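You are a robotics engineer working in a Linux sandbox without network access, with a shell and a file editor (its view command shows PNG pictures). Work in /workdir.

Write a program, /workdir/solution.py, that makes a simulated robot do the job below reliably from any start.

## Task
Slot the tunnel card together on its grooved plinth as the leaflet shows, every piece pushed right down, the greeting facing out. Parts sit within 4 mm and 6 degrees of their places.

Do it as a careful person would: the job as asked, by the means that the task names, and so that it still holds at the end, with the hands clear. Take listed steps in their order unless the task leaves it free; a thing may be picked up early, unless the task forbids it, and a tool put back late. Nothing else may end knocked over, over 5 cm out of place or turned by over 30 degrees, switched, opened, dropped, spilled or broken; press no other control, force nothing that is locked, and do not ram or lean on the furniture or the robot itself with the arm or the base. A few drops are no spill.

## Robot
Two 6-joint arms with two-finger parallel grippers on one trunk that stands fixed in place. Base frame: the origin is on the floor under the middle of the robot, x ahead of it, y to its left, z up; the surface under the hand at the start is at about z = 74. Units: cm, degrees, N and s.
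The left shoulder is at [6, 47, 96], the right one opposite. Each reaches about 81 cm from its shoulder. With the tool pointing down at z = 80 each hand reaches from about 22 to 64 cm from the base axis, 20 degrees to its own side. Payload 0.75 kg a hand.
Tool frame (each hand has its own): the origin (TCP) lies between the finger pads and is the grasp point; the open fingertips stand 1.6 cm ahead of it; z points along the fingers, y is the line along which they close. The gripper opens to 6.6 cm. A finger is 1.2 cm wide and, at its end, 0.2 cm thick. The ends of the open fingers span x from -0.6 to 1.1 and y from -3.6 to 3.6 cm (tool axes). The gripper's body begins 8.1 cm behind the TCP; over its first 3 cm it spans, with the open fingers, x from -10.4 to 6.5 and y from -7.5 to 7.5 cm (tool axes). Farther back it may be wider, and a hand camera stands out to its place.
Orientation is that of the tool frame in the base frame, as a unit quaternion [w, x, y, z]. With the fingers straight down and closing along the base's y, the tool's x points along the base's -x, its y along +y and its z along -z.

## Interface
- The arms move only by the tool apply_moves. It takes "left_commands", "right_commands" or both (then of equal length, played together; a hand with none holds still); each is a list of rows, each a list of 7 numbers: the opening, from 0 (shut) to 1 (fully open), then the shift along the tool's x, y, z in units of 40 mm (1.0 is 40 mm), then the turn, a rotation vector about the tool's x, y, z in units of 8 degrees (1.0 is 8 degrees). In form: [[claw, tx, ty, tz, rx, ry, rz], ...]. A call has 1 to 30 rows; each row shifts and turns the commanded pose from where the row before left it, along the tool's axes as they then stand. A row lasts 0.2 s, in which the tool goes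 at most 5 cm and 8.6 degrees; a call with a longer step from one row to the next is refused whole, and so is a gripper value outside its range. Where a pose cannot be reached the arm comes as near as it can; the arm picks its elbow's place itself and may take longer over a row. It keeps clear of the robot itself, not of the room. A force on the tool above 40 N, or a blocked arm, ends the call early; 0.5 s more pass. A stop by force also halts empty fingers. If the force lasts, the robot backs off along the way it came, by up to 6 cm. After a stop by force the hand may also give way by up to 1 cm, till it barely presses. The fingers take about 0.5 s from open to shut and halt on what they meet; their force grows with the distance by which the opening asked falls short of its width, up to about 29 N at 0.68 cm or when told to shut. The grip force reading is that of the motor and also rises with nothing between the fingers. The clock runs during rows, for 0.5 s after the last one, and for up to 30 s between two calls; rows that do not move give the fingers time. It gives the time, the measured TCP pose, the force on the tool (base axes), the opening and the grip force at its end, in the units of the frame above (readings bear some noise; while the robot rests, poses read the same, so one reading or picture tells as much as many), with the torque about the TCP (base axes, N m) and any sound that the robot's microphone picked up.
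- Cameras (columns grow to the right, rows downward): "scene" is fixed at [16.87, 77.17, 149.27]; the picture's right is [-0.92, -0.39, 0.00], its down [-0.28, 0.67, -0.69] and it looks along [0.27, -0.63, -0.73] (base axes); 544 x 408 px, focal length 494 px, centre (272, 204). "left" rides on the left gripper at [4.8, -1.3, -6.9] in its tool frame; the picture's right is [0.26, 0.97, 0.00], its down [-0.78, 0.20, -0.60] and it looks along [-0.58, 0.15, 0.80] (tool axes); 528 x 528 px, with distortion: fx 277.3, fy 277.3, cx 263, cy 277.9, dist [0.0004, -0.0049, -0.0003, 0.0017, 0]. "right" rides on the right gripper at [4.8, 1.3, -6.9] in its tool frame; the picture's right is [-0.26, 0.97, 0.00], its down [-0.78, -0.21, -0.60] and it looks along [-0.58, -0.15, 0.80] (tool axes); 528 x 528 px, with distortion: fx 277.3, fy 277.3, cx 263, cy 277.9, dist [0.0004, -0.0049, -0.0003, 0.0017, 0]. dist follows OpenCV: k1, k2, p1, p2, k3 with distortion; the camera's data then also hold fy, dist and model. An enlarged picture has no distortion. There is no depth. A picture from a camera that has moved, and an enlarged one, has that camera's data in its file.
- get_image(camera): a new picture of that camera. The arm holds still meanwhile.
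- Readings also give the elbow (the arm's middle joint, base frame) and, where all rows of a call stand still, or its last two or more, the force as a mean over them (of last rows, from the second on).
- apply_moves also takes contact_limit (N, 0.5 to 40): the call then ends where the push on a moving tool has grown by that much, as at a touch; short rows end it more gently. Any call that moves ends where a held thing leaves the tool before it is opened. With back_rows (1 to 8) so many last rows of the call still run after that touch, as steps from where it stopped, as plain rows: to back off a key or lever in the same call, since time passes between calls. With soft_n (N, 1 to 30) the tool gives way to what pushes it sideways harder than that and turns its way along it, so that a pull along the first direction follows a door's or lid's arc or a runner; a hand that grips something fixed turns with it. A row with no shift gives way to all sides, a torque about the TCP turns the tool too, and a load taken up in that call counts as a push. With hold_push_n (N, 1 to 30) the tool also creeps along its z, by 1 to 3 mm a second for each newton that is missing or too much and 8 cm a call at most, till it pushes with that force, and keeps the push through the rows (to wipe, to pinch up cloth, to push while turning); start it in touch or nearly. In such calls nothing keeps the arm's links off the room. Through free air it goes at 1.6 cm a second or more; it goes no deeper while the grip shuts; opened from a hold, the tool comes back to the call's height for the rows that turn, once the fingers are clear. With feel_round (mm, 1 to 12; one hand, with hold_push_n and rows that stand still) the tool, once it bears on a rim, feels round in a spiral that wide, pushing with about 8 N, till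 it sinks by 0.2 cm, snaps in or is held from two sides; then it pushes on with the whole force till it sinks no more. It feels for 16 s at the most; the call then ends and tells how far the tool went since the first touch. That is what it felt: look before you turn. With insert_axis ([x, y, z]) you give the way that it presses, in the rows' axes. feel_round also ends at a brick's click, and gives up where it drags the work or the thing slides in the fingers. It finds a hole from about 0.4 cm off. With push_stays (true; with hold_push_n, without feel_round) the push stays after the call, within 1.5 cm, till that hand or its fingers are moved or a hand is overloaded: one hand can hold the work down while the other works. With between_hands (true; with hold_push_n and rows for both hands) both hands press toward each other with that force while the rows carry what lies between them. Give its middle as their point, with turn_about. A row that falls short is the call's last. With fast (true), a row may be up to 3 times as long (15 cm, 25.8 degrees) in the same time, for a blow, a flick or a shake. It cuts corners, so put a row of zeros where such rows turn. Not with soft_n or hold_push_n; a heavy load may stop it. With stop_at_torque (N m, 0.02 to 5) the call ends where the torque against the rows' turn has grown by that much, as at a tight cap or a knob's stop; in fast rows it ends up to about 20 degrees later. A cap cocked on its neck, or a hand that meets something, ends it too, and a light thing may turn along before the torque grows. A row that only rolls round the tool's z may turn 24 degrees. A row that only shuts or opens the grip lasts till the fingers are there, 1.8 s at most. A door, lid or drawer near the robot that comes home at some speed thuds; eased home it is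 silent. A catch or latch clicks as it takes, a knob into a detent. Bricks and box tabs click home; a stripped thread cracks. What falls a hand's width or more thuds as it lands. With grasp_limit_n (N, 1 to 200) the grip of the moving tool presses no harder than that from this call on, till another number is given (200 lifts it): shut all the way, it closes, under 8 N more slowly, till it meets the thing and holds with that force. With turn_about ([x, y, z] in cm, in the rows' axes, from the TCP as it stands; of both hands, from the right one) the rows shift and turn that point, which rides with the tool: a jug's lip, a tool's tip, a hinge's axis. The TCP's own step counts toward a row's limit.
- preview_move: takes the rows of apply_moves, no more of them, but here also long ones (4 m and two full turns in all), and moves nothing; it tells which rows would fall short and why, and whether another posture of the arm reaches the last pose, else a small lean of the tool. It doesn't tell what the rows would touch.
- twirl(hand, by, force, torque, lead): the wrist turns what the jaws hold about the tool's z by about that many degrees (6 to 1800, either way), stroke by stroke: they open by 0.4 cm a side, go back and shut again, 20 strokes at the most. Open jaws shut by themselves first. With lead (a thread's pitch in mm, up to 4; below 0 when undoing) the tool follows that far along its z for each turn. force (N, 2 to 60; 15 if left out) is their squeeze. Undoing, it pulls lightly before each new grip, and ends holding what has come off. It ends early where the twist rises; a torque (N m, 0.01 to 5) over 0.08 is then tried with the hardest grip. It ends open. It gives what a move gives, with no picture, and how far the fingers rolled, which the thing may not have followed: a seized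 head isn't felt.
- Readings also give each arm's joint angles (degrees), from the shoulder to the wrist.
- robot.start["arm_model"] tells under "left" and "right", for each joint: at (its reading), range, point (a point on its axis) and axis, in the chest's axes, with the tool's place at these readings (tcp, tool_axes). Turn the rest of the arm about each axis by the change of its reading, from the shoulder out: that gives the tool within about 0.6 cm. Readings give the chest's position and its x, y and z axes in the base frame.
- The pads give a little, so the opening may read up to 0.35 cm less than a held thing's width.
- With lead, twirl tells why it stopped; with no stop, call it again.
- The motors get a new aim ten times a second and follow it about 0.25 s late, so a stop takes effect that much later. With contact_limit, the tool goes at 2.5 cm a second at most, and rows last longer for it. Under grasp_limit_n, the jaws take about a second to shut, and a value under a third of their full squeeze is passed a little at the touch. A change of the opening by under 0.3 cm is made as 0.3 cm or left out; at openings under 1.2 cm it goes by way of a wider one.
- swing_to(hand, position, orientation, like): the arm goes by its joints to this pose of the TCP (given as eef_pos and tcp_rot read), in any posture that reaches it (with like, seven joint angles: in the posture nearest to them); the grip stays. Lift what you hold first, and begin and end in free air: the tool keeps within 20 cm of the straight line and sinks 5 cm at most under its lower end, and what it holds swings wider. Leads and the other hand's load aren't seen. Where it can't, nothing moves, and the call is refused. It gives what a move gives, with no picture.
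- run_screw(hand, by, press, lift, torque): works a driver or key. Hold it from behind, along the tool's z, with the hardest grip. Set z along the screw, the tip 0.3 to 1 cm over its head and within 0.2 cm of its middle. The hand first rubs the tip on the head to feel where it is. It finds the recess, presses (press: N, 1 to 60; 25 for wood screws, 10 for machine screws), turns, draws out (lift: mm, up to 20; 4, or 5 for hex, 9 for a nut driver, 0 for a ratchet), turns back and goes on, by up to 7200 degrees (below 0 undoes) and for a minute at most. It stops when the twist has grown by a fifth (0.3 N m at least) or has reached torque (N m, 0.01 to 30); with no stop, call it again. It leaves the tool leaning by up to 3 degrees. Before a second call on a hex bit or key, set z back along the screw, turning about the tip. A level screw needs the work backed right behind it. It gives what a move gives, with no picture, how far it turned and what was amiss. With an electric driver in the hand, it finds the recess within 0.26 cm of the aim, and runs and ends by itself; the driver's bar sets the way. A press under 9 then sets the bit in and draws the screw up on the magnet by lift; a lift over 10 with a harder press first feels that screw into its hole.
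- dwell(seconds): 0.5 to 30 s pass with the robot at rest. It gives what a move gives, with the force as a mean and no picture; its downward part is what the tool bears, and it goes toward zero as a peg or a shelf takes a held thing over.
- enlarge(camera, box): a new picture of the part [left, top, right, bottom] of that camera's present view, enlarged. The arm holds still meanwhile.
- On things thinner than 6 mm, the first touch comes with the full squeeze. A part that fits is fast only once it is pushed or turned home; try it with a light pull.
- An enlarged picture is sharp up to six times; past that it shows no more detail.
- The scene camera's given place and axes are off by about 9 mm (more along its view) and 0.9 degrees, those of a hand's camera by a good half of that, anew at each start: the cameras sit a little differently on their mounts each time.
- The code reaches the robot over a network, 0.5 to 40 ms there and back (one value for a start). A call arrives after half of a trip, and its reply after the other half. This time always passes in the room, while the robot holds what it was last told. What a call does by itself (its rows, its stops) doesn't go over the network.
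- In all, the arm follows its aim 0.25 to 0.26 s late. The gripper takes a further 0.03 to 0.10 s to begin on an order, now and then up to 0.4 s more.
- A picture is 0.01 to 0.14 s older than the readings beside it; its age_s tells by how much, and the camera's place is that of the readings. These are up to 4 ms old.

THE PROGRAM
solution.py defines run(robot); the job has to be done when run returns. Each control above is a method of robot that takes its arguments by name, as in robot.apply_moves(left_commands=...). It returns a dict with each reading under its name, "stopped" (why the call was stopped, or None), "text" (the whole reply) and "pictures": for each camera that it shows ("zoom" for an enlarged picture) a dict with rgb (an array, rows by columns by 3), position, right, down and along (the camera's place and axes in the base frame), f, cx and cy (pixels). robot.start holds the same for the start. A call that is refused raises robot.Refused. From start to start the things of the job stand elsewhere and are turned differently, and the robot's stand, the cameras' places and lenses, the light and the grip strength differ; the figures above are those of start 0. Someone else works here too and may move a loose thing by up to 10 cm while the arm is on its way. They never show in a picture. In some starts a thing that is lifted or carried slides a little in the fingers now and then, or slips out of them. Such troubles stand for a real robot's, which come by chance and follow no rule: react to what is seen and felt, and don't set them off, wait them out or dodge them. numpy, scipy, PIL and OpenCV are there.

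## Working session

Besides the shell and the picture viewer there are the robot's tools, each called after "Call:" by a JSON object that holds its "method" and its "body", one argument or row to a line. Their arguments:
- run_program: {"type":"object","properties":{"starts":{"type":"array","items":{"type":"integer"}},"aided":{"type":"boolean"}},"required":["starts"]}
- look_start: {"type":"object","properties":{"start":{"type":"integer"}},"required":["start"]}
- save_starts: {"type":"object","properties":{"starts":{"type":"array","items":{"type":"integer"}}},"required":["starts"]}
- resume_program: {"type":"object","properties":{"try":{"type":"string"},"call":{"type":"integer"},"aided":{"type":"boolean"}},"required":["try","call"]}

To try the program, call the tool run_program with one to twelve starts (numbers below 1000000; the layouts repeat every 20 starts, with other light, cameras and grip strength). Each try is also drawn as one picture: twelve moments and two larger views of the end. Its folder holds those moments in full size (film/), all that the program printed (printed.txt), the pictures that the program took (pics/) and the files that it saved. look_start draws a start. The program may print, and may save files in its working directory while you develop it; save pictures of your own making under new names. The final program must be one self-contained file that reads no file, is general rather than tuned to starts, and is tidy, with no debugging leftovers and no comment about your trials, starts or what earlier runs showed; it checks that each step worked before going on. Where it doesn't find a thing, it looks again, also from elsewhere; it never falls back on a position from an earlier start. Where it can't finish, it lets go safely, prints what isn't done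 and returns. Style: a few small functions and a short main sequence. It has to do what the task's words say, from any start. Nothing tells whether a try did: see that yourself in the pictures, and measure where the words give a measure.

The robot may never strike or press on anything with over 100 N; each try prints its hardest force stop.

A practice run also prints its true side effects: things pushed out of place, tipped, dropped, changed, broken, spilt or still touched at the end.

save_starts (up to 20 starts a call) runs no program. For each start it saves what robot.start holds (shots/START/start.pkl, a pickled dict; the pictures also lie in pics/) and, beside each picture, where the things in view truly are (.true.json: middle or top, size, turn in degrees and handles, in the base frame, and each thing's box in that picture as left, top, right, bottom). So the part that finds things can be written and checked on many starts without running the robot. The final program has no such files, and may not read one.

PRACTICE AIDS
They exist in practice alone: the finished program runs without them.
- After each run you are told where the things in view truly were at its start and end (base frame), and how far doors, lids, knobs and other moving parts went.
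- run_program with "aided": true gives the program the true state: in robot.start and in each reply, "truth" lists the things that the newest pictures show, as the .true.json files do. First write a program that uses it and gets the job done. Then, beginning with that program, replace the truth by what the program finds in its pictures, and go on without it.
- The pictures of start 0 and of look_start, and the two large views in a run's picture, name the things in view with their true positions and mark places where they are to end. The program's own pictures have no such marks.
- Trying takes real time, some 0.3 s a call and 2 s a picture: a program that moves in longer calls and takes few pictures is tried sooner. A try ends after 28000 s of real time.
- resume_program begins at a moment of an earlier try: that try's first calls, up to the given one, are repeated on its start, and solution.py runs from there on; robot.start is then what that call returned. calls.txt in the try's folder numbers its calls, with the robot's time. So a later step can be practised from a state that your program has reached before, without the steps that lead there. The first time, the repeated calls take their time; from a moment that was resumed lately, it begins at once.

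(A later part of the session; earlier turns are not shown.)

View /workdir/pics/m0.png

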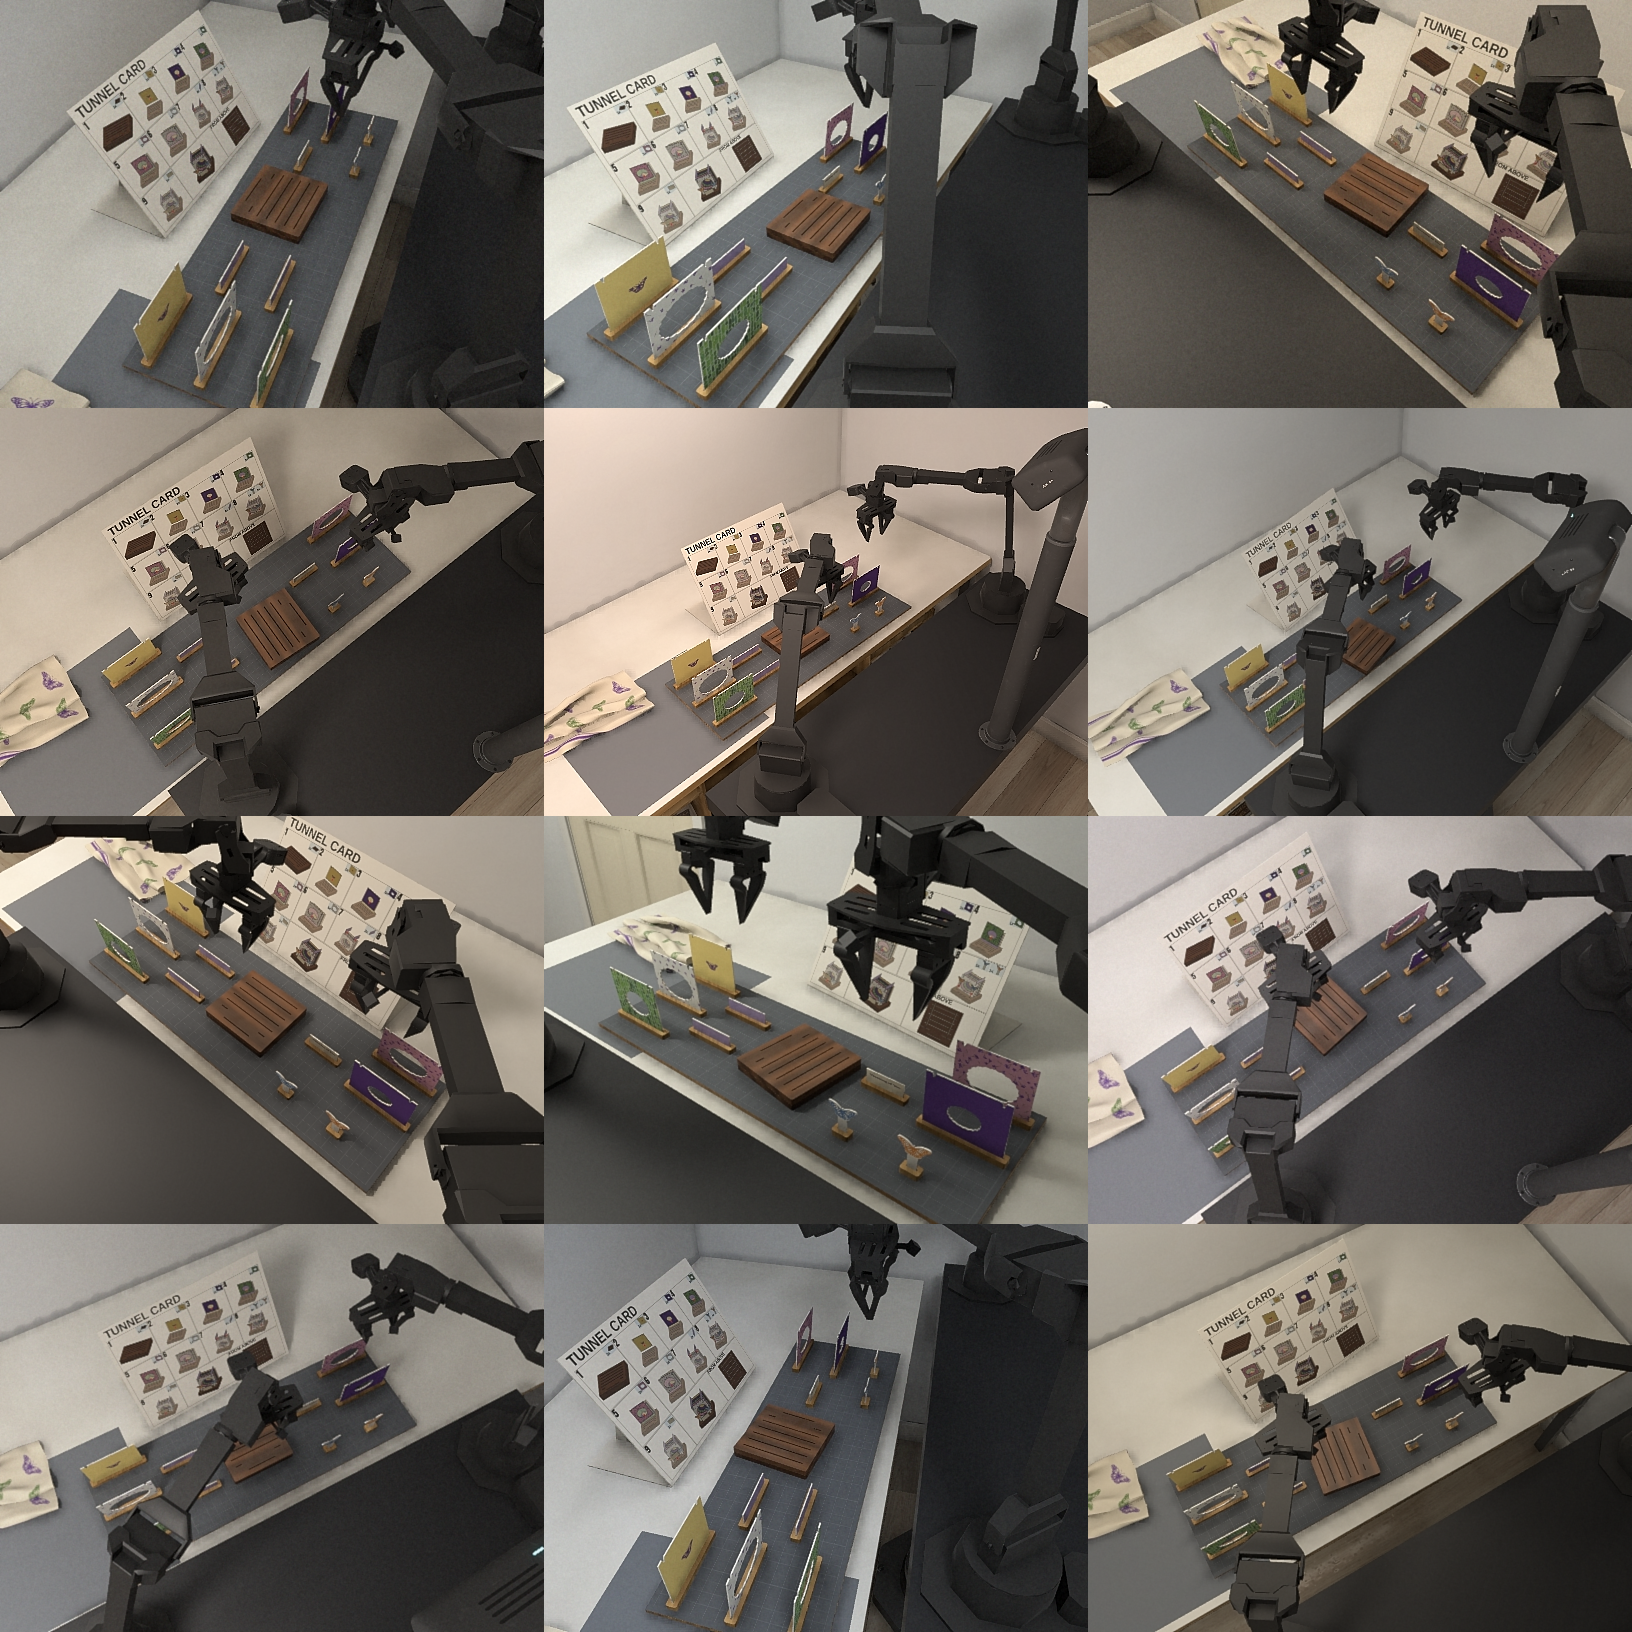

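```bash
cd /workdir; cat > lay2.py <<'E'
import json,pickle,numpy as np
for s in range(20):
    th={}
    for c in ['scene','left','right']:
        for t in json.load(open(f'shots/{s}/pics/000_{c}.true.json'))['things']:
            th[(t['name'],tuple(t['centre']))]=t
    b=[t for t in th.values() if 'board' in t['name']][0]
    a=np.radians(b['yaw']+90); R=np.array([[np.cos(a),np.sin(a)],[-np.sin(a),np.cos(a)]])
    print(s,' | '.join('%s %s y%d t%d'%(t['name'][:7],np.round(R@(np.array(t['centre'][:2])-b['centre'][:2]),1),t['yaw']-b['yaw'],t['tilt']) for t in th.values() if t is not b))
E
python3 lay2.py
cat > solution.py <<'E'
import numpy as np
from PIL import Image
def run(robot):
    print(robot.start.keys())
    def z(cam, box, name):
        r = robot.enlarge(camera=cam, box=box)
        p = r['pictures']['zoom']
        print(name, {k:(v if k!='rgb' else v.shape) for k,v in p.items()}, r.keys(), r['text'])
        Image.fromarray(p['rgb']).save(name+'.png')
    z('scene',[60,10,270,240],'leaf')
    z('left',[60,250,300,490],'leaf2')
    z('left',[150,110,300,260],'plinth')
    for i,(x,y) in enumerate([(200,370),(130,370),(60,370),(200,270),(130,270),(60,270)]):
        z('left',[x,y,x+88,y+88],'l%d'%i)
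E
```

```text
0 grooved [ 2.8 -2. ] y177 t0 | yellow  [ 9.8 31.8] y0 t0 | purple  [  0.4 -31.8] y0 t3 | green f [-9.5 31.7] y0 t3 | pink fr [  9.9 -31.8] y0 t3 | white f [ 0.  31.8] y0 t3 | slotted [ 4.9 16.8] y0 t0 | slotted [-4.6 16.8] y0 t0 | orange  [ -8.9 -29.1] y0 t0 | blue ca [ -8.9 -17.1] y0 t0 | greetin [  3.1 -16.8] y0 t0
1 grooved [-2.8 -2.3] y181 t0 | yellow  [10.2 31.7] y0 t0 | purple  [  0.1 -31.8] y0 t3 | green f [-9.1 31.8] y0 t3 | pink fr [  9.6 -31.9] y0 t3 | white f [ 0.4 31.8] y0 t3 | slotted [ 5.1 16.7] y0 t0 | slotted [-4.4 16.8] y0 t0 | orange  [ -9.2 -29. ] y0 t0 | blue ca [ -9.1 -17. ] y0 t0 | greetin [  2.9 -16.9] y0 t0
2 grooved [ 5.  -1.7] y7 t0 | yellow  [10.3 31.7] y0 t0 | purple  [ -0.1 -31.8] y0 t3 | green f [-9.  31.9] y0 t3 | pink fr [  9.4 -31.9] y0 t3 | white f [ 0.5 31.8] y0 t3 | slotted [ 5.1 16.7] y0 t0 | slotted [-4.4 16.8] y0 t0 | orange  [ -9.3 -28.9] y0 t0 | blue ca [ -9.2 -16.9] y0 t0 | greetin [  2.8 -16.9] y0 t0 | tunnel  [ 27.9 -10.2] y5 t0
3 grooved [-4.3 -1.9] y85 t0 | yellow  [10.  31.8] y0 t0 | purple  [  0.2 -31.8] y0 t3 | green f [-9.3 31.8] y0 t3 | pink fr [  9.7 -31.8] y0 t3 | white f [ 0.2 31.8] y0 t3 | slotted [ 5.  16.8] y0 t0 | slotted [-4.5 16.8] y0 t0 | orange  [ -9. -29.] y0 t0 | blue ca [ -9. -17.] y0 t0 | greetin [  3.  -16.8] y0 t0 | tunnel  [26.  -1.2] y-1 t0
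4 grooved [1. 0.] y0 t0 | yellow  [10.  31.8] y0 t0 | purple  [  0.2 -31.8] y0 t3 | green f [-9.3 31.8] y0 t3 | pink fr [  9.7 -31.8] y0 t3 | white f [ 0.2 31.8] y0 t3 | slotted [ 5.  16.8] y0 t0 | slotted [-4.5 16.8] y0 t0 | orange  [ -9.1 -29. ] y0 t0 | blue ca [ -9. -17.] y0 t0 | greetin [  3.  -16.9] y0 t0 | tunnel  [30.2 -5.6] y0 t0
5 grooved [-5.6 -1.1] y191 t0 | yellow  [10.  31.8] y0 t0 | purple  [  0.2 -31.8] y0 t3 | green f [-9.3 31.8] y0 t3 | pink fr [  9.7 -31.8] y0 t3 | white f [ 0.2 31.8] y0 t3 | slotted [ 5.  16.8] y0 t0 | slotted [-4.5 16.8] y0 t0 | orange  [ -9. -29.] y0 t0 | blue ca [ -9. -17.] y0 t0 | greetin [  3.  -16.8] y0 t0 | tunnel  [28.8 -7.3] y7 t0
6 grooved [1. 0.] y0 t0 | yellow  [10.2 31.7] y0 t0 | purple  [  0.  -31.8] y0 t3 | green f [-9.  31.9] y0 t3 | pink fr [  9.4 -31.8] y0 t3 | white f [ 0.4 31.8] y0 t3 | slotted [ 5.1 16.8] y0 t0 | slotted [-4.4 16.9] y0 t0 | orange  [ -9.2 -28.9] y0 t0 | blue ca [ -9.1 -16.9] y0 t0 | greetin [  2.9 -16.8] y0 t0 | tunnel  [26.4 -1.9] y-3 t0
7 grooved [-0.6 -1.4] y261 t0 | yellow  [ 9.7 31.9] y0 t0 | purple  [  0.4 -31.8] y0 t3 | green f [-9.6 31.7] y0 t3 | pink fr [  9.9 -31.7] y0 t3 | white f [-0.1 31.8] y0 t3 | slotted [ 4.9 16.9] y0 t0 | slotted [-4.6 16.8] y0 t0 | orange  [ -8.8 -29.1] y0 t0 | blue ca [ -8.9 -17.1] y0 t0 | greetin [  3.1 -16.7] y0 t0
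8 grooved [ 4.  -1.3] y-83 t0 | yellow  [10.  31.7] y0 t0 | purple  [  0.1 -31.8] y0 t3 | green f [-9.3 31.8] y0 t3 | pink fr [  9.6 -31.9] y0 t3 | white f [ 0.2 31.8] y0 t3 | slotted [ 5.  16.7] y0 t0 | slotted [-4.5 16.8] y0 t0 | orange  [ -9.1 -29. ] y0 t0 | blue ca [ -9.1 -17. ] y0 t0 | greetin [  2.9 -16.9] y0 t0 | tunnel  [27.6  0.2] y5 t0
9 grooved [1. 0.] y0 t0 | yellow  [10.  31.9] y0 t0 | purple  [  0.3 -31.8] y0 t3 | green f [-9.3 31.8] y0 t3 | pink fr [  9.8 -31.7] y0 t3 | white f [ 0.2 31.8] y0 t3 | slotted [ 5.  16.8] y0 t0 | slotted [-4.5 16.8] y0 t0 | orange  [ -8.9 -29. ] y0 t0 | blue ca [ -9. -17.] y0 t0 | greetin [  3.  -16.8] y0 t0 | tunnel  [28.1  0.3] y5 t0
10 grooved [ 4.5 -0.1] y81 t0 | yellow  [10.2 31.7] y0 t0 | purple  [ -0.  -31.8] y0 t3 | green f [-9.  31.8] y0 t3 | pink fr [  9.5 -31.9] y0 t3 | white f [ 0.4 31.8] y0 t3 | slotted [ 5.2 16.7] y0 t0 | slotted [-4.3 16.8] y0 t0 | orange  [ -9.2 -29. ] y0 t0 | blue ca [ -9.1 -17. ] y0 t0 | greetin [  2.9 -16.9] y0 t0 | tunnel  [31.  -5.3] y-2 t0
11 grooved [-2.5 -0. ] y82 t0 | yellow  [ 9.7 31.9] y0 t0 | purple  [  0.6 -31.8] y0 t3 | green f [-9.6 31.6] y0 t3 | pink fr [ 10.  -31.7] y0 t3 | white f [-0.1 31.8] y0 t3 | slotted [ 4.9 16.8] y0 t0 | slotted [-4.6 16.7] y0 t0 | orange  [ -8.7 -29.1] y0 t0 | blue ca [ -8.8 -17.1] y0 t0 | greetin [  3.2 -16.8] y0 t0 | tunnel  [29.8 -4.2] y10 t0
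12 grooved [3.4 0.2] y118 t0 | yellow  [10.1 31.8] y0 t0 | purple  [  0.2 -31.8] y0 t3 | green f [-9.2 31.8] y0 t3 | pink fr [  9.6 -31.8] y0 t3 | white f [ 0.2 31.8] y0 t3 | slotted [ 5.  16.8] y0 t0 | slotted [-4.5 16.8] y0 t0 | orange  [ -9.1 -29. ] y0 t0 | blue ca [ -9.1 -17. ] y0 t0 | greetin [  2.9 -16.9] y0 t0 | tunnel  [27.9 -1.2] y-4 t0
13 grooved [-2.3 -0.7] y251 t0 | yellow  [10.  31.8] y0 t0 | purple  [  0.2 -31.8] y0 t3 | green f [-9.3 31.8] y0 t3 | pink fr [  9.7 -31.8] y0 t3 | white f [ 0.2 31.8] y0 t3 | slotted [ 5.  16.8] y0 t0 | slotted [-4.5 16.8] y0 t0 | orange  [ -9. -29.] y0 t0 | blue ca [ -9. -17.] y0 t0 | greetin [  3.  -16.8] y0 t0
14 grooved [1. 0.] y0 t0 | yellow  [10.1 31.7] y0 t0 | purple  [  0.2 -31.8] y0 t3 | green f [-9.2 31.8] y0 t3 | pink fr [  9.6 -31.9] y0 t3 | white f [ 0.3 31.8] y0 t3 | slotted [ 5.1 16.7] y0 t0 | slotted [-4.4 16.8] y0 t0 | greetin [  3.  -16.9] y0 t0 | tunnel  [30.1 -3.8] y-8 t0
15 grooved [-4.6 -0.2] y250 t0 | yellow  [10.  31.8] y0 t0 | purple  [  0.2 -31.8] y0 t3 | green f [-9.3 31.8] y0 t3 | pink fr [  9.7 -31.8] y0 t3 | white f [ 0.2 31.8] y0 t3 | slotted [ 5.  16.8] y0 t0 | slotted [-4.5 16.8] y0 t0 | orange  [ -9. -29.] y0 t0 | blue ca [ -9. -17.] y0 t0 | greetin [  3.  -16.8] y0 t0 | tunnel  [28.6 -3. ] y-5 t0
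16 grooved [-1.9  1.4] y10 t0 | yellow  [10.  31.8] y0 t0 | purple  [  0.2 -31.8] y0 t3 | green f [-9.3 31.8] y0 t3 | pink fr [  9.7 -31.8] y0 t3 | white f [ 0.2 31.8] y0 t3 | slotted [ 5.  16.8] y0 t0 | slotted [-4.5 16.8] y0 t0 | orange  [ -9. -29.] y0 t0 | blue ca [ -9. -17.] y0 t0 | greetin [  3.  -16.8] y0 t0 | tunnel  [26.6 -4.2] y0 t0
17 grooved [ 2.6 -0.4] y135 t0 | yellow  [10.1 31.8] y0 t0 | purple  [  0.1 -31.8] y0 t3 | green f [-9.2 31.8] y0 t3 | pink fr [  9.6 -31.8] y0 t3 | white f [ 0.3 31.8] y0 t3 | slotted [ 5.  16.8] y0 t0 | slotted [-4.5 16.8] y0 t0 | orange  [ -9.1 -28.9] y0 t0 | blue ca [ -9.  -16.9] y0 t0 | greetin [  3.  -16.8] y0 t0 | tunnel  [30.2 -2.1] y3 t0
18 grooved [-5.4 -0.7] y166 t0 | yellow  [10.2 31.8] y0 t0 | purple  [  0.1 -31.8] y0 t3 | green f [-9.1 31.9] y0 t3 | pink fr [  9.6 -31.8] y0 t3 | white f [ 0.4 31.8] y0 t3 | slotted [ 5.1 16.8] y0 t0 | slotted [-4.4 16.9] y0 t0 | orange  [ -9.  -28.9] y0 t0 | blue ca [ -9.  -16.9] y0 t0 | greetin [  3.  -16.8] y0 t0
19 grooved [-3.2 -0.4] y121 t0 | yellow  [ 9.8 31.8] y0 t0 | purple  [  0.5 -31.8] y0 t3 | green f [-9.5 31.7] y0 t3 | pink fr [  9.9 -31.7] y0 t3 | white f [ 0.  31.8] y0 t3 | slotted [ 4.9 16.8] y0 t0 | slotted [-4.6 16.7] y0 t0 | orange  [ -8.8 -29.1] y0 t0 | blue ca [ -8.9 -17.1] y0 t0 | greetin [  3.1 -16.8] y0 t0 | tunnel  [29.4 -0.2] y10 t0
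```

Call:
{"method": "run_program", "body": {
  "starts": [0],
  "aided": true
}}

```text
start 0: the program ran to its end; ended at 2 s after 9 calls; force stops 0; side effects: none; picture: runs/003_start0/film.png
truly, at the start (base frame, cm): grooved plinth middle [43.7, 11.2, 76.3], turned 87.0 degrees; yellow back panel middle [50.7, 45.0, 80.7], turned -90.0 degrees; purple frame middle [41.3, -18.6, 80.7], turned -90.0 degrees; green frame middle [31.4, 44.9, 80.7], turned -90.0 degrees; pink frame middle [50.8, -18.6, 80.7], turned -90.0 degrees; white frame middle [40.9, 45.0, 80.7], turned -90.0 degrees; slotted strip middle [45.8, 30.0, 76.8], turned -90.0 degrees; slotted strip middle [36.3, 30.0, 76.8], turned -90.0 degrees; orange card butterfly middle [32.0, -15.9, 78.1], turned -90.0 degrees; blue card butterfly middle [32.0, -3.9, 78.1], turned -90.0 degrees; greeting plaque middle [44.0, -3.6, 76.9], turned -90.0 degrees; grey project board middle [40.9, 13.2, 75.1], turned -90.0 degrees
truly, at the end (base frame, cm): grooved plinth middle [43.7, 11.2, 76.3], turned 87.0 degrees; yellow back panel middle [50.7, 45.0, 80.7], turned -90.0 degrees; purple frame middle [41.3, -18.6, 80.7], turned -90.0 degrees; green frame middle [31.4, 44.9, 80.7], turned -90.0 degrees; pink frame middle [50.8, -18.6, 80.7], turned -90.0 degrees; white frame middle [40.9, 45.0, 80.7], turned -90.0 degrees; slotted strip middle [45.8, 30.0, 76.8], turned -90.0 degrees; slotted strip middle [36.3, 30.0, 76.8], turned -90.0 degrees; orange card butterfly middle [32.0, -15.9, 78.1], turned -90.0 degrees; blue card butterfly middle [32.0, -3.9, 78.1], turned -90.0 degrees; greeting plaque middle [44.0, -3.6, 76.9], turned -90.0 degrees; grey project board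 middle [40.9, 13.2, 75.1], turned -90.0 degrees
own', 'truth', 'pictures']) 3.51 times; it has an f, cx and cy of its own
l0 {'position': array([ 26.83,  14.84, 114.97]), 'right': array([-0.2539,  0.9671,  0.0105]), 'down': array([0.7796, 0.1982, 0.594 ]), 'along': array([ 0.5725,  0.1591, -0.8043]), 'f': 1656.0, 'cx': 378.6, 'cy': -550.0, 'age_s': 0.021, 'rgb': (528, 528, 3)} dict_keys(['stopped', 'text', '5.97 times; it has an f, cx and cy of its own', 'truth', 'pictures']) 5.97 times; it has an f, cx and cy of its own
l1 {'position': array([ 26.83,  14.84, 114.97]), 'right': array([-0.2539,  0.9671,  0.0106]), 'down': array([0.7796, 0.1982, 0.594 ]), 'along': array([ 0.5724,  0.1591, -0.8043]), 'f': 1651.1, 'cx': 796.6, 'cy': -548.9, 'age_s': 0.044, 'rgb': (528, 528, 3)} dict_keys(['stopped', 'text', '5.95 times; it has an f, cx and cy of its own', 'truth', 'pictures']) 5.95 times; it has an f, cx and cy of its own
l2 {'position': array([ 26.83,  14.84, 114.97]), 'right': array([-0.2539,  0.9671,  0.0106]), 'down': array([0.7796, 0.1981, 0.594 ]), 'along': array([ 0.5724,  0.1592, -0.8043]), 'f': 1635.0, 'cx': 1208.3, 'cy': -543.0, 'age_s': 0.026, 'rgb': (528, 528, 3)} dict_keys(['stopped', 'text', '5.90 times; it has an f, cx and cy of its own', 'truth', 'pictures']) 5.90 times; it has an f, cx and cy of its own
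l3 {'position': array([ 26.83,  14.84, 114.97]), 'right': array([-0.2539,  0.9671,  0.0107]), 'down': array([0.7796, 0.1981, 0.594 ]), 'along': array([ 0.5724,  0.1592, -0.8043]), 'f': 1660.9, 'cx': 378.1, 'cy': 47.5, 'age_s': 0.039, 'rgb': (528, 528, 3)} dict_keys(['stopped', 'text', '5.99 times; it has an f, cx and cy of its own', 'truth', 'pictures']) 5.99 times; it has an f, cx and cy of its own
l4 {'position': array([ 26.83,  14.84, 114.97]), 'right': array([-0.2538,  0.9671,  0.0107]), 'down': array([0.7796, 0.1981, 0.594 ]), 'along': array([ 0.5724,  0.1592, -0.8043]), 'f': 1656.0, 'cx': 796.9, 'cy': 47.9, 'age_s': 0.031, 'rgb': (528, 528, 3)} dict_keys(['stopped', 'text', '5.97 times; it has an f, cx and cy of its own', 'truth', 'pictures']) 5.97 times; it has an f, cx and cy of its own
l5 {'position': array([ 26.83,  14.84, 114.96]), 'right': array([-0.2538,  0.9671,  0.0108]), 'down': array([0.7796, 0.198 , 0.594 ]), 'along': array([ 0.5724,  0.1593, -0.8043]), 'f': 1646.2, 'cx': 1211.9, 'cy': 48.4, 'age_s': 0.037, 'rgb': (528, 528, 3)} dict_keys(['stopped', 'text', '5.94 times; it has an f, cx and cy of its own', 'truth', 'pictures']) 5.94 times; it has an f, cx and cy of its own
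```

```bash
cd /workdir; ls -R runs/003_start0; cat runs/003_start0/printed.txt | head -c 2500; cat runs/003_start0/calls.txt; python3 - <<'E'
from PIL import Image
W=Image.new('RGB',(528*3,528*2))
for i in range(6):
    W.paste(Image.open(f'runs/003_start0/l{i}.png').rotate(180),(528*(i%3),528*(i//3)))
W.save('pics/a.png')
E
```

```text
runs/003_start0:
calls.txt
film
film.png
l0.png
l1.png
l2.png
l3.png
l4.png
l5.png
leaf.png
leaf2.png
pics
plinth.png
printed.txt
solution.py

runs/003_start0/film:
00_0s.png
01_0s.png
02_0s.png
03_0s.png
04_0s.png
05_0s.png
06_2s.png
07_2s.png
08_2s.png
09_2s.png
10_2s.png
11_2s.png

runs/003_start0/pics:
000_left.json
000_left.png
000_right.json
000_right.png
000_scene.json
000_scene.png
001_zoom.json
001_zoom.png
002_zoom.json
002_zoom.png
003_zoom.json
003_zoom.png
004_zoom.json
004_zoom.png
005_zoom.json
005_zoom.png
006_zoom.json
006_zoom.png
007_zoom.json
007_zoom.png
008_zoom.json
008_zoom.png
009_zoom.json
009_zoom.png
dict_keys(['stopped', 'text', 'time', 'left_eef_pos', 'left_tcp_rot', 'left_wrist_force', 'left_moment', 'left_width', 'left_finger_force', 'left_joint angles', 'left_elbow', 'right_eef_pos', 'right_tcp_rot', 'right_wrist_force', 'right_moment', 'right_width', 'right_finger_force', 'right_joint angles', 'right_elbow', 'chest position', 'chest axes', 'truth', 'pictures', 'arm_model'])
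leaf {'position': array([ 16.87,  77.17, 149.27]), 'right': array([-0.9223, -0.3866,  0.    ]), 'down': array([-0.2806,  0.6694, -0.6879]), 'along': array([ 0.2659, -0.6344, -0.7258]), 'f': 875.6, 'cx': 461.8, 'cy': 344.1, 'age_s': 0.035, 'rgb': (408, 544, 3)} dict_keys(['stopped', 'text', '1.77 times; it has an f, cx and cy of its own', 'truth', 'pictures']) 1.77 times; it has an f, cx and cy of its own
leaf2 {'position': array([ 26.82,  14.84, 114.98]), 'right': array([-0.2538,  0.9671,  0.0101]), 'down': array([0.7799, 0.1985, 0.5935]), 'along': array([ 0.572 ,  0.1586, -0.8047]), 'f': 604.1, 'cx': 447.3, 'cy': 61.2, 'age_s': 0.03, 'rgb': (528, 528, 3)} dict_keys(['stopped', 'text', '2.18 times; it has an f, cx and cy of its own', 'truth', 'pictures']) 2.18 times; it has an f, cx and cy of its own
plinth {'position': array([ 26.83,  14.84, 114.97]), 'right': array([-0.2539,  0.9671,  0.0105]), 'down': array([0.7796, 0.1983, 0.594 ]), 'along': array([ 0.5725,  0.1591, -0.8043]), 'f': 973.0, 'cx': 398.1, 'cy': 590.4, 'age_s': 0.046, 'rgb': (528, 528, 3)} dict_keys(['stopped', 'text', '3.51 times; it has an f, cx and cy of its own', 'truth', 'pictures']) 3.51 times; it has an f, cx and cy of its own
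l0 {'position': array([ 26.83,  14.84, 114.97]), 'right': array([-0.2539,  0.9671,  0.0105]), 'down': array([0.7796, 0.1982, 0.594 ]), 'along': array([ 0.5725,  0.1591, -0.8043]), 'f': 1656.0, 'cx': 378.6, 'cy': -550.0, 'age_s': 0.021, 'rgb': (528, 528, 3)} dict_keys(['stopped', 'text', '5.97 times; it has an f, cx and cy of its own', 'truth', 'pictures']) 5.97 times; it has an f, cx and cy of its own
l1 {'position': array([ 26.83,  14.84, 114.97]), 'right': array([-0.2539,  0.9671,  0.0106]), 'down': array([0.7796, 0.1982, 0.594 ]), 'along': array([ 0.5724,  0.1591, -0.8043]), 'f': 1651.1, 'cx': 796.6, 'cy': -548.9, 'age_s': 0.044, 'rgb': (528, 528, 3)} dict_keys(['stopped', 'text', '5.95 times; it has an f, cx and cy of its own', 'truth', 'pictures']) 5.95 times; it has an f, cx and cy of its own
l2 {'position': array([ 26.83,  14.84, 114.97]), 'right': array([-0.2539,  0.9671,  1 0.1 s enlarge
2 0.3 s enlarge
3 0.5 s enlarge
4 0.8 s enlarge
5 1.1 s enlarge
6 1.4 s enlarge
7 1.6 s enlarge
8 1.9 s enlarge
9 2.1 s enlarge
```

View /workdir/runs/003_start0/film.png

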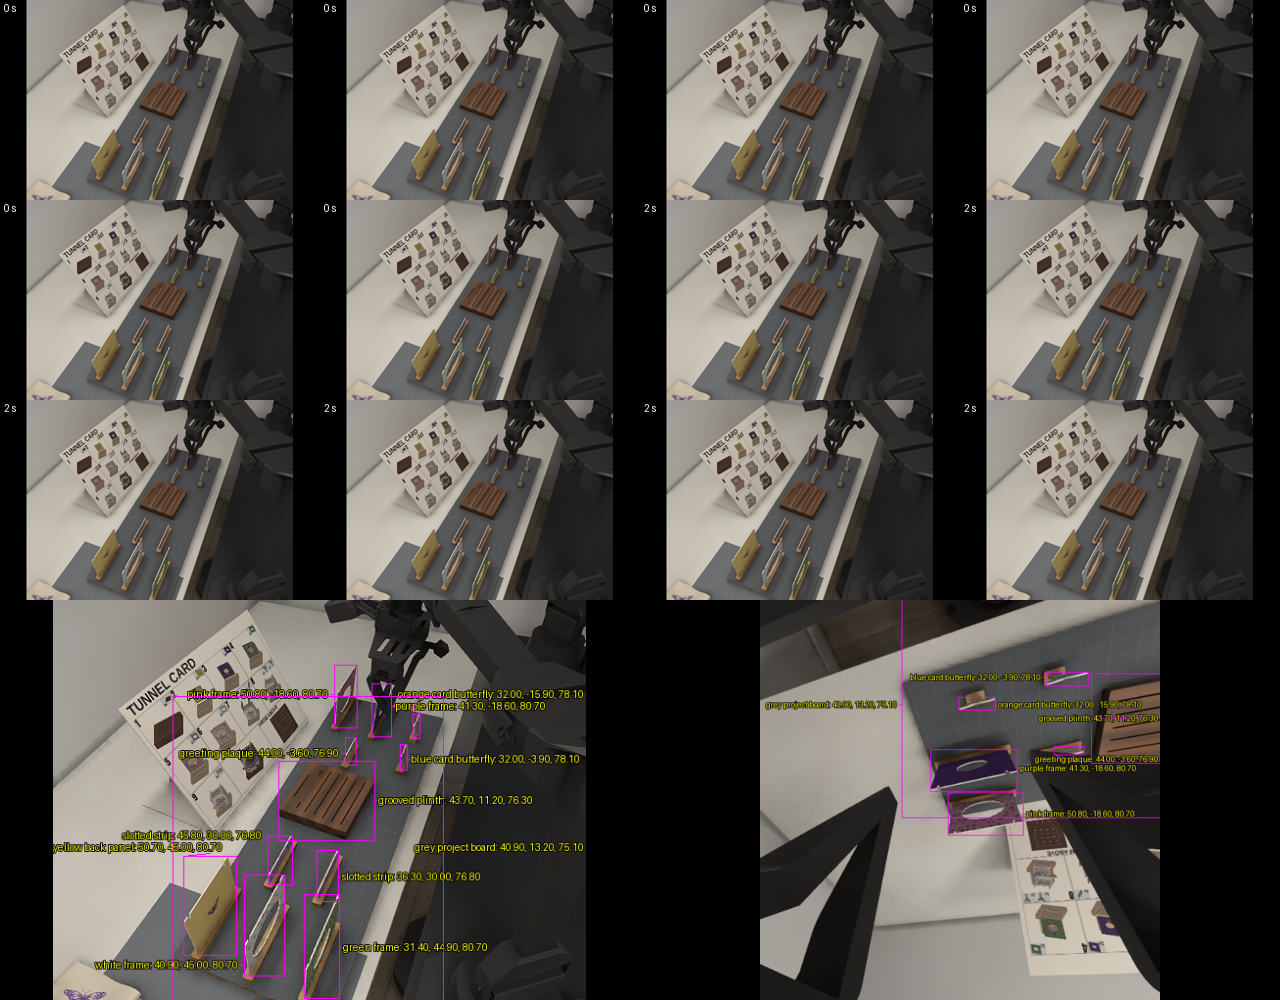

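View /workdir/pics/a.png

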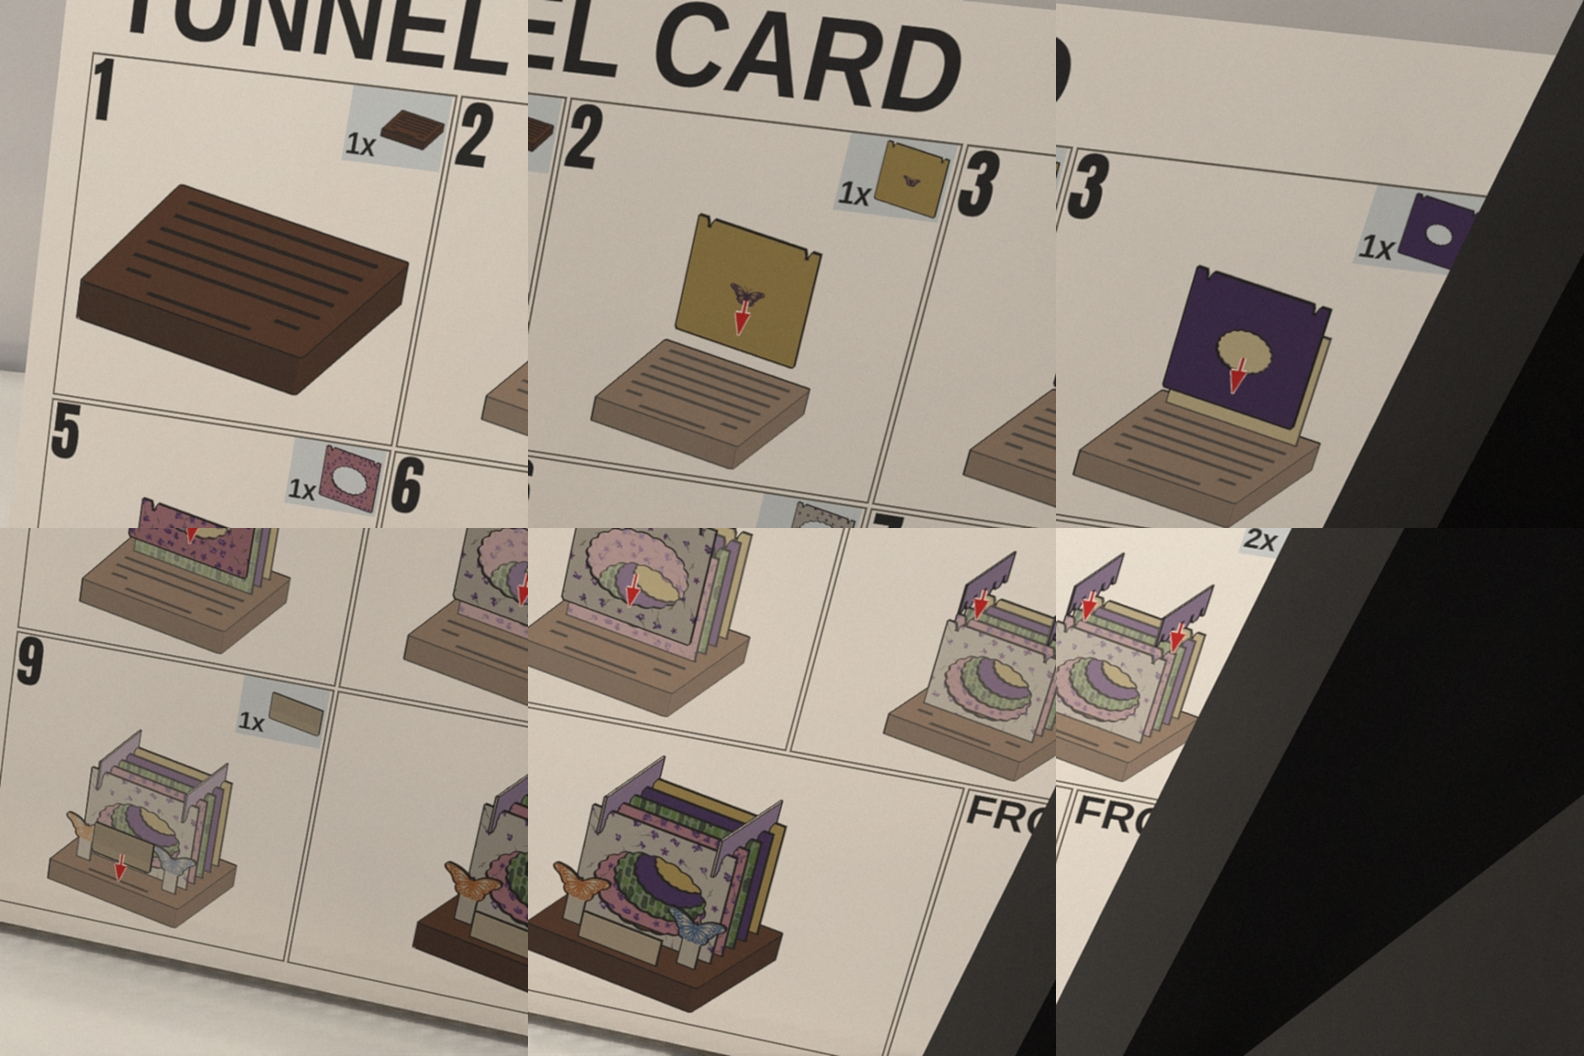

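```bash
mkdir -p /workdir/dev; cd /workdir; cat > dev/lib0.py <<'E'
import numpy as np, pickle, os, time
from scipy.spatial.transform import Rotation as Rot
from PIL import Image
np.set_printoptions(precision=3, suppress=True, linewidth=160)
def pose(R=np.eye(3), p=(0,0,0)):
    T=np.eye(4); T[:3,:3]=R; T[:3,3]=p; return T
def rot(axis,deg):
    return Rot.from_rotvec(np.radians(deg)*np.eye(3)['xyz'.index(axis)]).as_matrix()
DOWN=np.diag([-1.,1,-1])
def rv(R): return np.degrees(Rot.from_matrix(R).as_rotvec())
class Arm:
    def __init__(s,robot,side):
        s.robot=robot; s.side=side; s.r=robot.start; s.cmd=s.read(); s.claw=1.0
    def read(s,r=None):
        r=r or s.r
        q=r[s.side+'_tcp_rot']
        return pose(Rot.from_quat([*q[1:],q[0]]).as_matrix(), r[s.side+'_eef_pos'])
    def rows(s,T,step=3.0,turn=7.0):
        d=np.linalg.inv(s.cmd)@T
        w=rv(d[:3,:3]); n=int(max(1,np.ceil(np.linalg.norm(d[:3,3])/step),np.ceil(np.linalg.norm(w)/turn)))
        dR=Rot.from_rotvec(np.radians(w/n)).as_matrix(); R=np.eye(3); out=[]
        for i in range(n):
            out.append([s.claw,*(R.T@d[:3,3]/n/4),*(w/n/8)]); R=R@dR
        return [[float(v) for v in r] for r in out]
    def go(s,T,step=3.0,turn=7.0,pad=0,**kw):
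        rows=s.rows(T,step,turn)+[[s.claw,0,0,0,0,0,0]]*pad
        for i in range(0,len(rows),30):
            s.r=s.robot.apply_moves(**{s.side+'_commands':rows[i:i+30]},**kw)
            if s.r['stopped']: print('STOP',s.r['stopped']); break
        s.cmd=T.copy(); return s.r
    def rep(s,tag=''):
        M=s.read()
        print(tag,'t',s.r['time'],'pos',M[:3,3],'err',M[:3,3]-s.cmd[:3,3],'rot',rv(M[:3,:3]@s.cmd[:3,:3].T),'F',s.r[s.side+'_wrist_force'],'w',s.r[s.side+'_width'],'q',s.r[s.side+'_joint angles'])
N=[0]
def save(name,r,key,extra=None):
    p=r['pictures'][key]
    pickle.dump(dict(p=p,truth=r.get('truth'),extra=extra),open(name+'.pkl','wb'))
    Image.fromarray(p['rgb']).save(name+'.png')
def project(p,X):
    d=np.asarray(X,float)-p['position']; z=d@p['along']
    return np.stack([p['cx']+p['f']*(d@p['right'])/z,p['cy']+p['f']*(d@p['down'])/z],-1)
E
cat > dev/e1.py <<'E'
def run(robot):
    L=Arm(robot,'left'); R=Arm(robot,'right')
    print(os.getcwd(), os.listdir('.'), [a for a in dir(robot) if not a.startswith('_')])
    print(robot.start['truth'])
    T=pose(DOWN,(32,10,95))
    t0=time.time()
    r=L.go(T); print(time.time()-t0, r.keys(), r['text']); L.rep('a')
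    for i in range(3):
        L.go(T); L.rep('still')
    for ax in range(3):
        for sg in (1,-1):
            for i in range(8):
                T=T.copy(); T[ax,3]+=0.1*sg; L.go(T); L.rep('ax%d %d'%(ax,sg))
    t0=time.time()
    r=robot.get_image(camera='left'); print(time.time()-t0, r.keys(), r['text']); save('a',r,'left')
    print(robot.preview_move(left_commands=[[1,-10,0,0,0,0,0]]))
    r=L.go(pose(rot('y',30)@DOWN,(38,10,88))); L.rep()
    r=robot.get_image(camera='left'); save('b',r,'left')
    for i in range(3):
        for j in range(3):
            r=robot.enlarge(camera='left',box=[176*i,176*j,176*i+176,176*j+176]); save('b%d%d'%(i,j),r,'zoom')
    r=robot.get_image(camera='scene'); save('s',r,'scene')
E
cat dev/lib0.py dev/e1.py > solution.py
```

```text
(no output)
```

Call:
{"method": "run_program", "body": {
  "starts": [0],
  "aided": true
}}

```text
start 0: the program ran to its end; ended at 45 s after 66 calls; force stops 0; side effects: none; picture: runs/004_start0/film.png
truly, at the start (base frame, cm): grooved plinth middle [43.7, 11.2, 76.3], turned 87.0 degrees; yellow back panel middle [50.7, 45.0, 80.7], turned -90.0 degrees; purple frame middle [41.3, -18.6, 80.7], turned -90.0 degrees; green frame middle [31.4, 44.9, 80.7], turned -90.0 degrees; pink frame middle [50.8, -18.6, 80.7], turned -90.0 degrees; white frame middle [40.9, 45.0, 80.7], turned -90.0 degrees; slotted strip middle [45.8, 30.0, 76.8], turned -90.0 degrees; slotted strip middle [36.3, 30.0, 76.8], turned -90.0 degrees; orange card butterfly middle [32.0, -15.9, 78.1], turned -90.0 degrees; blue card butterfly middle [32.0, -3.9, 78.1], turned -90.0 degrees; greeting plaque middle [44.0, -3.6, 76.9], turned -90.0 degrees; grey project board middle [40.9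, 13.2, 75.1], turned -90.0 degrees
truly, at the end (base frame, cm): grooved plinth middle [43.7, 11.2, 76.3], turned 87.0 degrees; yellow back panel middle [50.7, 45.0, 80.7], turned -90.0 degrees; purple frame middle [41.3, -18.6, 80.7], turned -90.0 degrees; green frame middle [31.4, 44.9, 80.7], turned -90.0 degrees; pink frame middle [50.8, -18.6, 80.7], turned -90.0 degrees; white frame middle [40.9, 45.0, 80.7], turned -90.0 degrees; slotted strip middle [45.8, 30.0, 76.8], turned -90.0 degrees; slotted strip middle [36.3, 30.0, 76.8], turned -90.0 degrees; orange card butterfly middle [32.0, -15.9, 78.1], turned -90.0 degrees; blue card butterfly middle [32.0, -3.9, 78.1], turned -90.0 degrees; greeting plaque middle [44.0, -3.6, 76.9], turned -90.0 degrees; grey project board middle [40.9, 13.2, 75.1], turned -90.0 degrees; tunnel card leaflet middle [70.1, 5.7, 87.3], turned -94.0 degrees
4] rot [ 0.115 -0.115  0.   ] F [4.8, -6.0, 4.1] w 6.59 q [54.9, 20.6, 0.0, 82.6, -0.1, 76.8, 54.9]
0.5291976928710938 dict_keys(['stopped', 'text', 'taken', 'truth', 'pictures']) taken
{'stopped': None, 'text': 'left hand would fall short: row 1 (row 1: the arm is stretched; short by 22.1 cm and 0.0 degrees; no clear posture reaches the last pose from here)', 'left hand would fall short': 'row 1 (row 1: the arm is stretched; short by 22.1 cm and 0.0 degrees; no clear posture reaches the last pose from here)', 'truth': [{'name': 'grooved plinth', 'centre': [43.7, 11.2, 76.3], 'size': [16.0, 15.0, 2.4], 'yaw': 87.0, 'tilt': 0, 'foot_top_z': [75.1, 77.5]}, {'name': 'yellow back panel', 'centre': [50.7, 45.0, 80.7], 'size': [13.0, 0.2, 11.2], 'yaw': -90.0, 'tilt': 0, 'foot_top_z': [75.1, 86.3]}, {'name': 'purple frame', 'centre': [41.3, -18.6, 80.7], 'size': [13.0, 0.2, 11.2],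 'yaw': -90.0, 'tilt': 3, 'foot_top_z': [75.1, 86.3]}, {'name': 'green frame', 'centre': [31.4, 44.9, 80.7], 'size': [13.0, 0.2, 11.2], 'yaw': -90.0, 'tilt': 3, 'foot_top_z': [75.1, 86.3]}, {'name': 'pink frame', 'centre': [50.8, -18.6, 80.7], 'size': [13.0, 0.2, 11.2], 'yaw': -90.0, 'tilt': 3, 'foot_top_z': [75.1, 86.3]}, {'name': 'white frame', 'centre': [40.9, 45.0, 80.7], 'size': [13.0, 0.2, 11.2], 'yaw': -90.0, 'tilt': 3, 'foot_top_z': [75.1, 86.3]}, {'name': 'slotted strip', 'centre': [45.8, 30.0, 76.8], 'size': [10.0, 0.2, 3.4], 'yaw': -90.0, 'tilt': 0, 'foot_top_z': [75.1, 78.5]}, {'name': 'slotted strip', 'centre': [36.3, 30.0, 76.8], 'size': [10.0, 0.2, 3.4], 'yaw': -90.0, 'tilt': 0, 'foot_top_z': [75.1, 78.5]}, {'name': 'orange card butterfly', 'centre': [32.0, -15.9, 78.1], 'size': [5.1, 0.2, 6.0], 'yaw': -90.0, 'tilt': 0, 'foot_top_z': [75.1, 81.1]}, {'name': 'blue card butterfly', 'centre': [32.0, -3.9, 78.1], 'size': [5.1, 0.2, 6.0], 'yaw': -90.0, 'tilt': 0, 'foot_top_z': [75.1, 81.1]}, {'name': 'greeting plaque', 'centre': [44.0, -3.6, 76.9], 'size': [7.2, 0.2, 3.6], 'yaw': -90.0, 'tilt': 0, 'foot_top_z': [75.1, 78.7]}, {'name': 'grey project board', 'centre': [40.9, 13.2, 75.1], 'size': [80.0, 28.0, 2.2], 'yaw': -90.0, 'tilt': 0, 'foot_top_z': [74.0, 76.2]}, {'name': 'tunnel card leaflet', 'centre': [70.1, 5.7, 87.3], 'size': [42.0, 19.3, 26.5], 'yaw': -94.0, 'tilt': 0, 'foot_top_z': [74.0, 100.5]}], 'pictures': {}}
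 t 41.8 pos [37.92 10.03 88.31] err [-0.08  0.03  0.31] rot [ 0.281 -0.455  0.162] F [-15.4, 13.2, -1.3] w 6.59 q [41.6, 48.4, 0.0, 52.8, 19.4, 101.3, 41.8]
```

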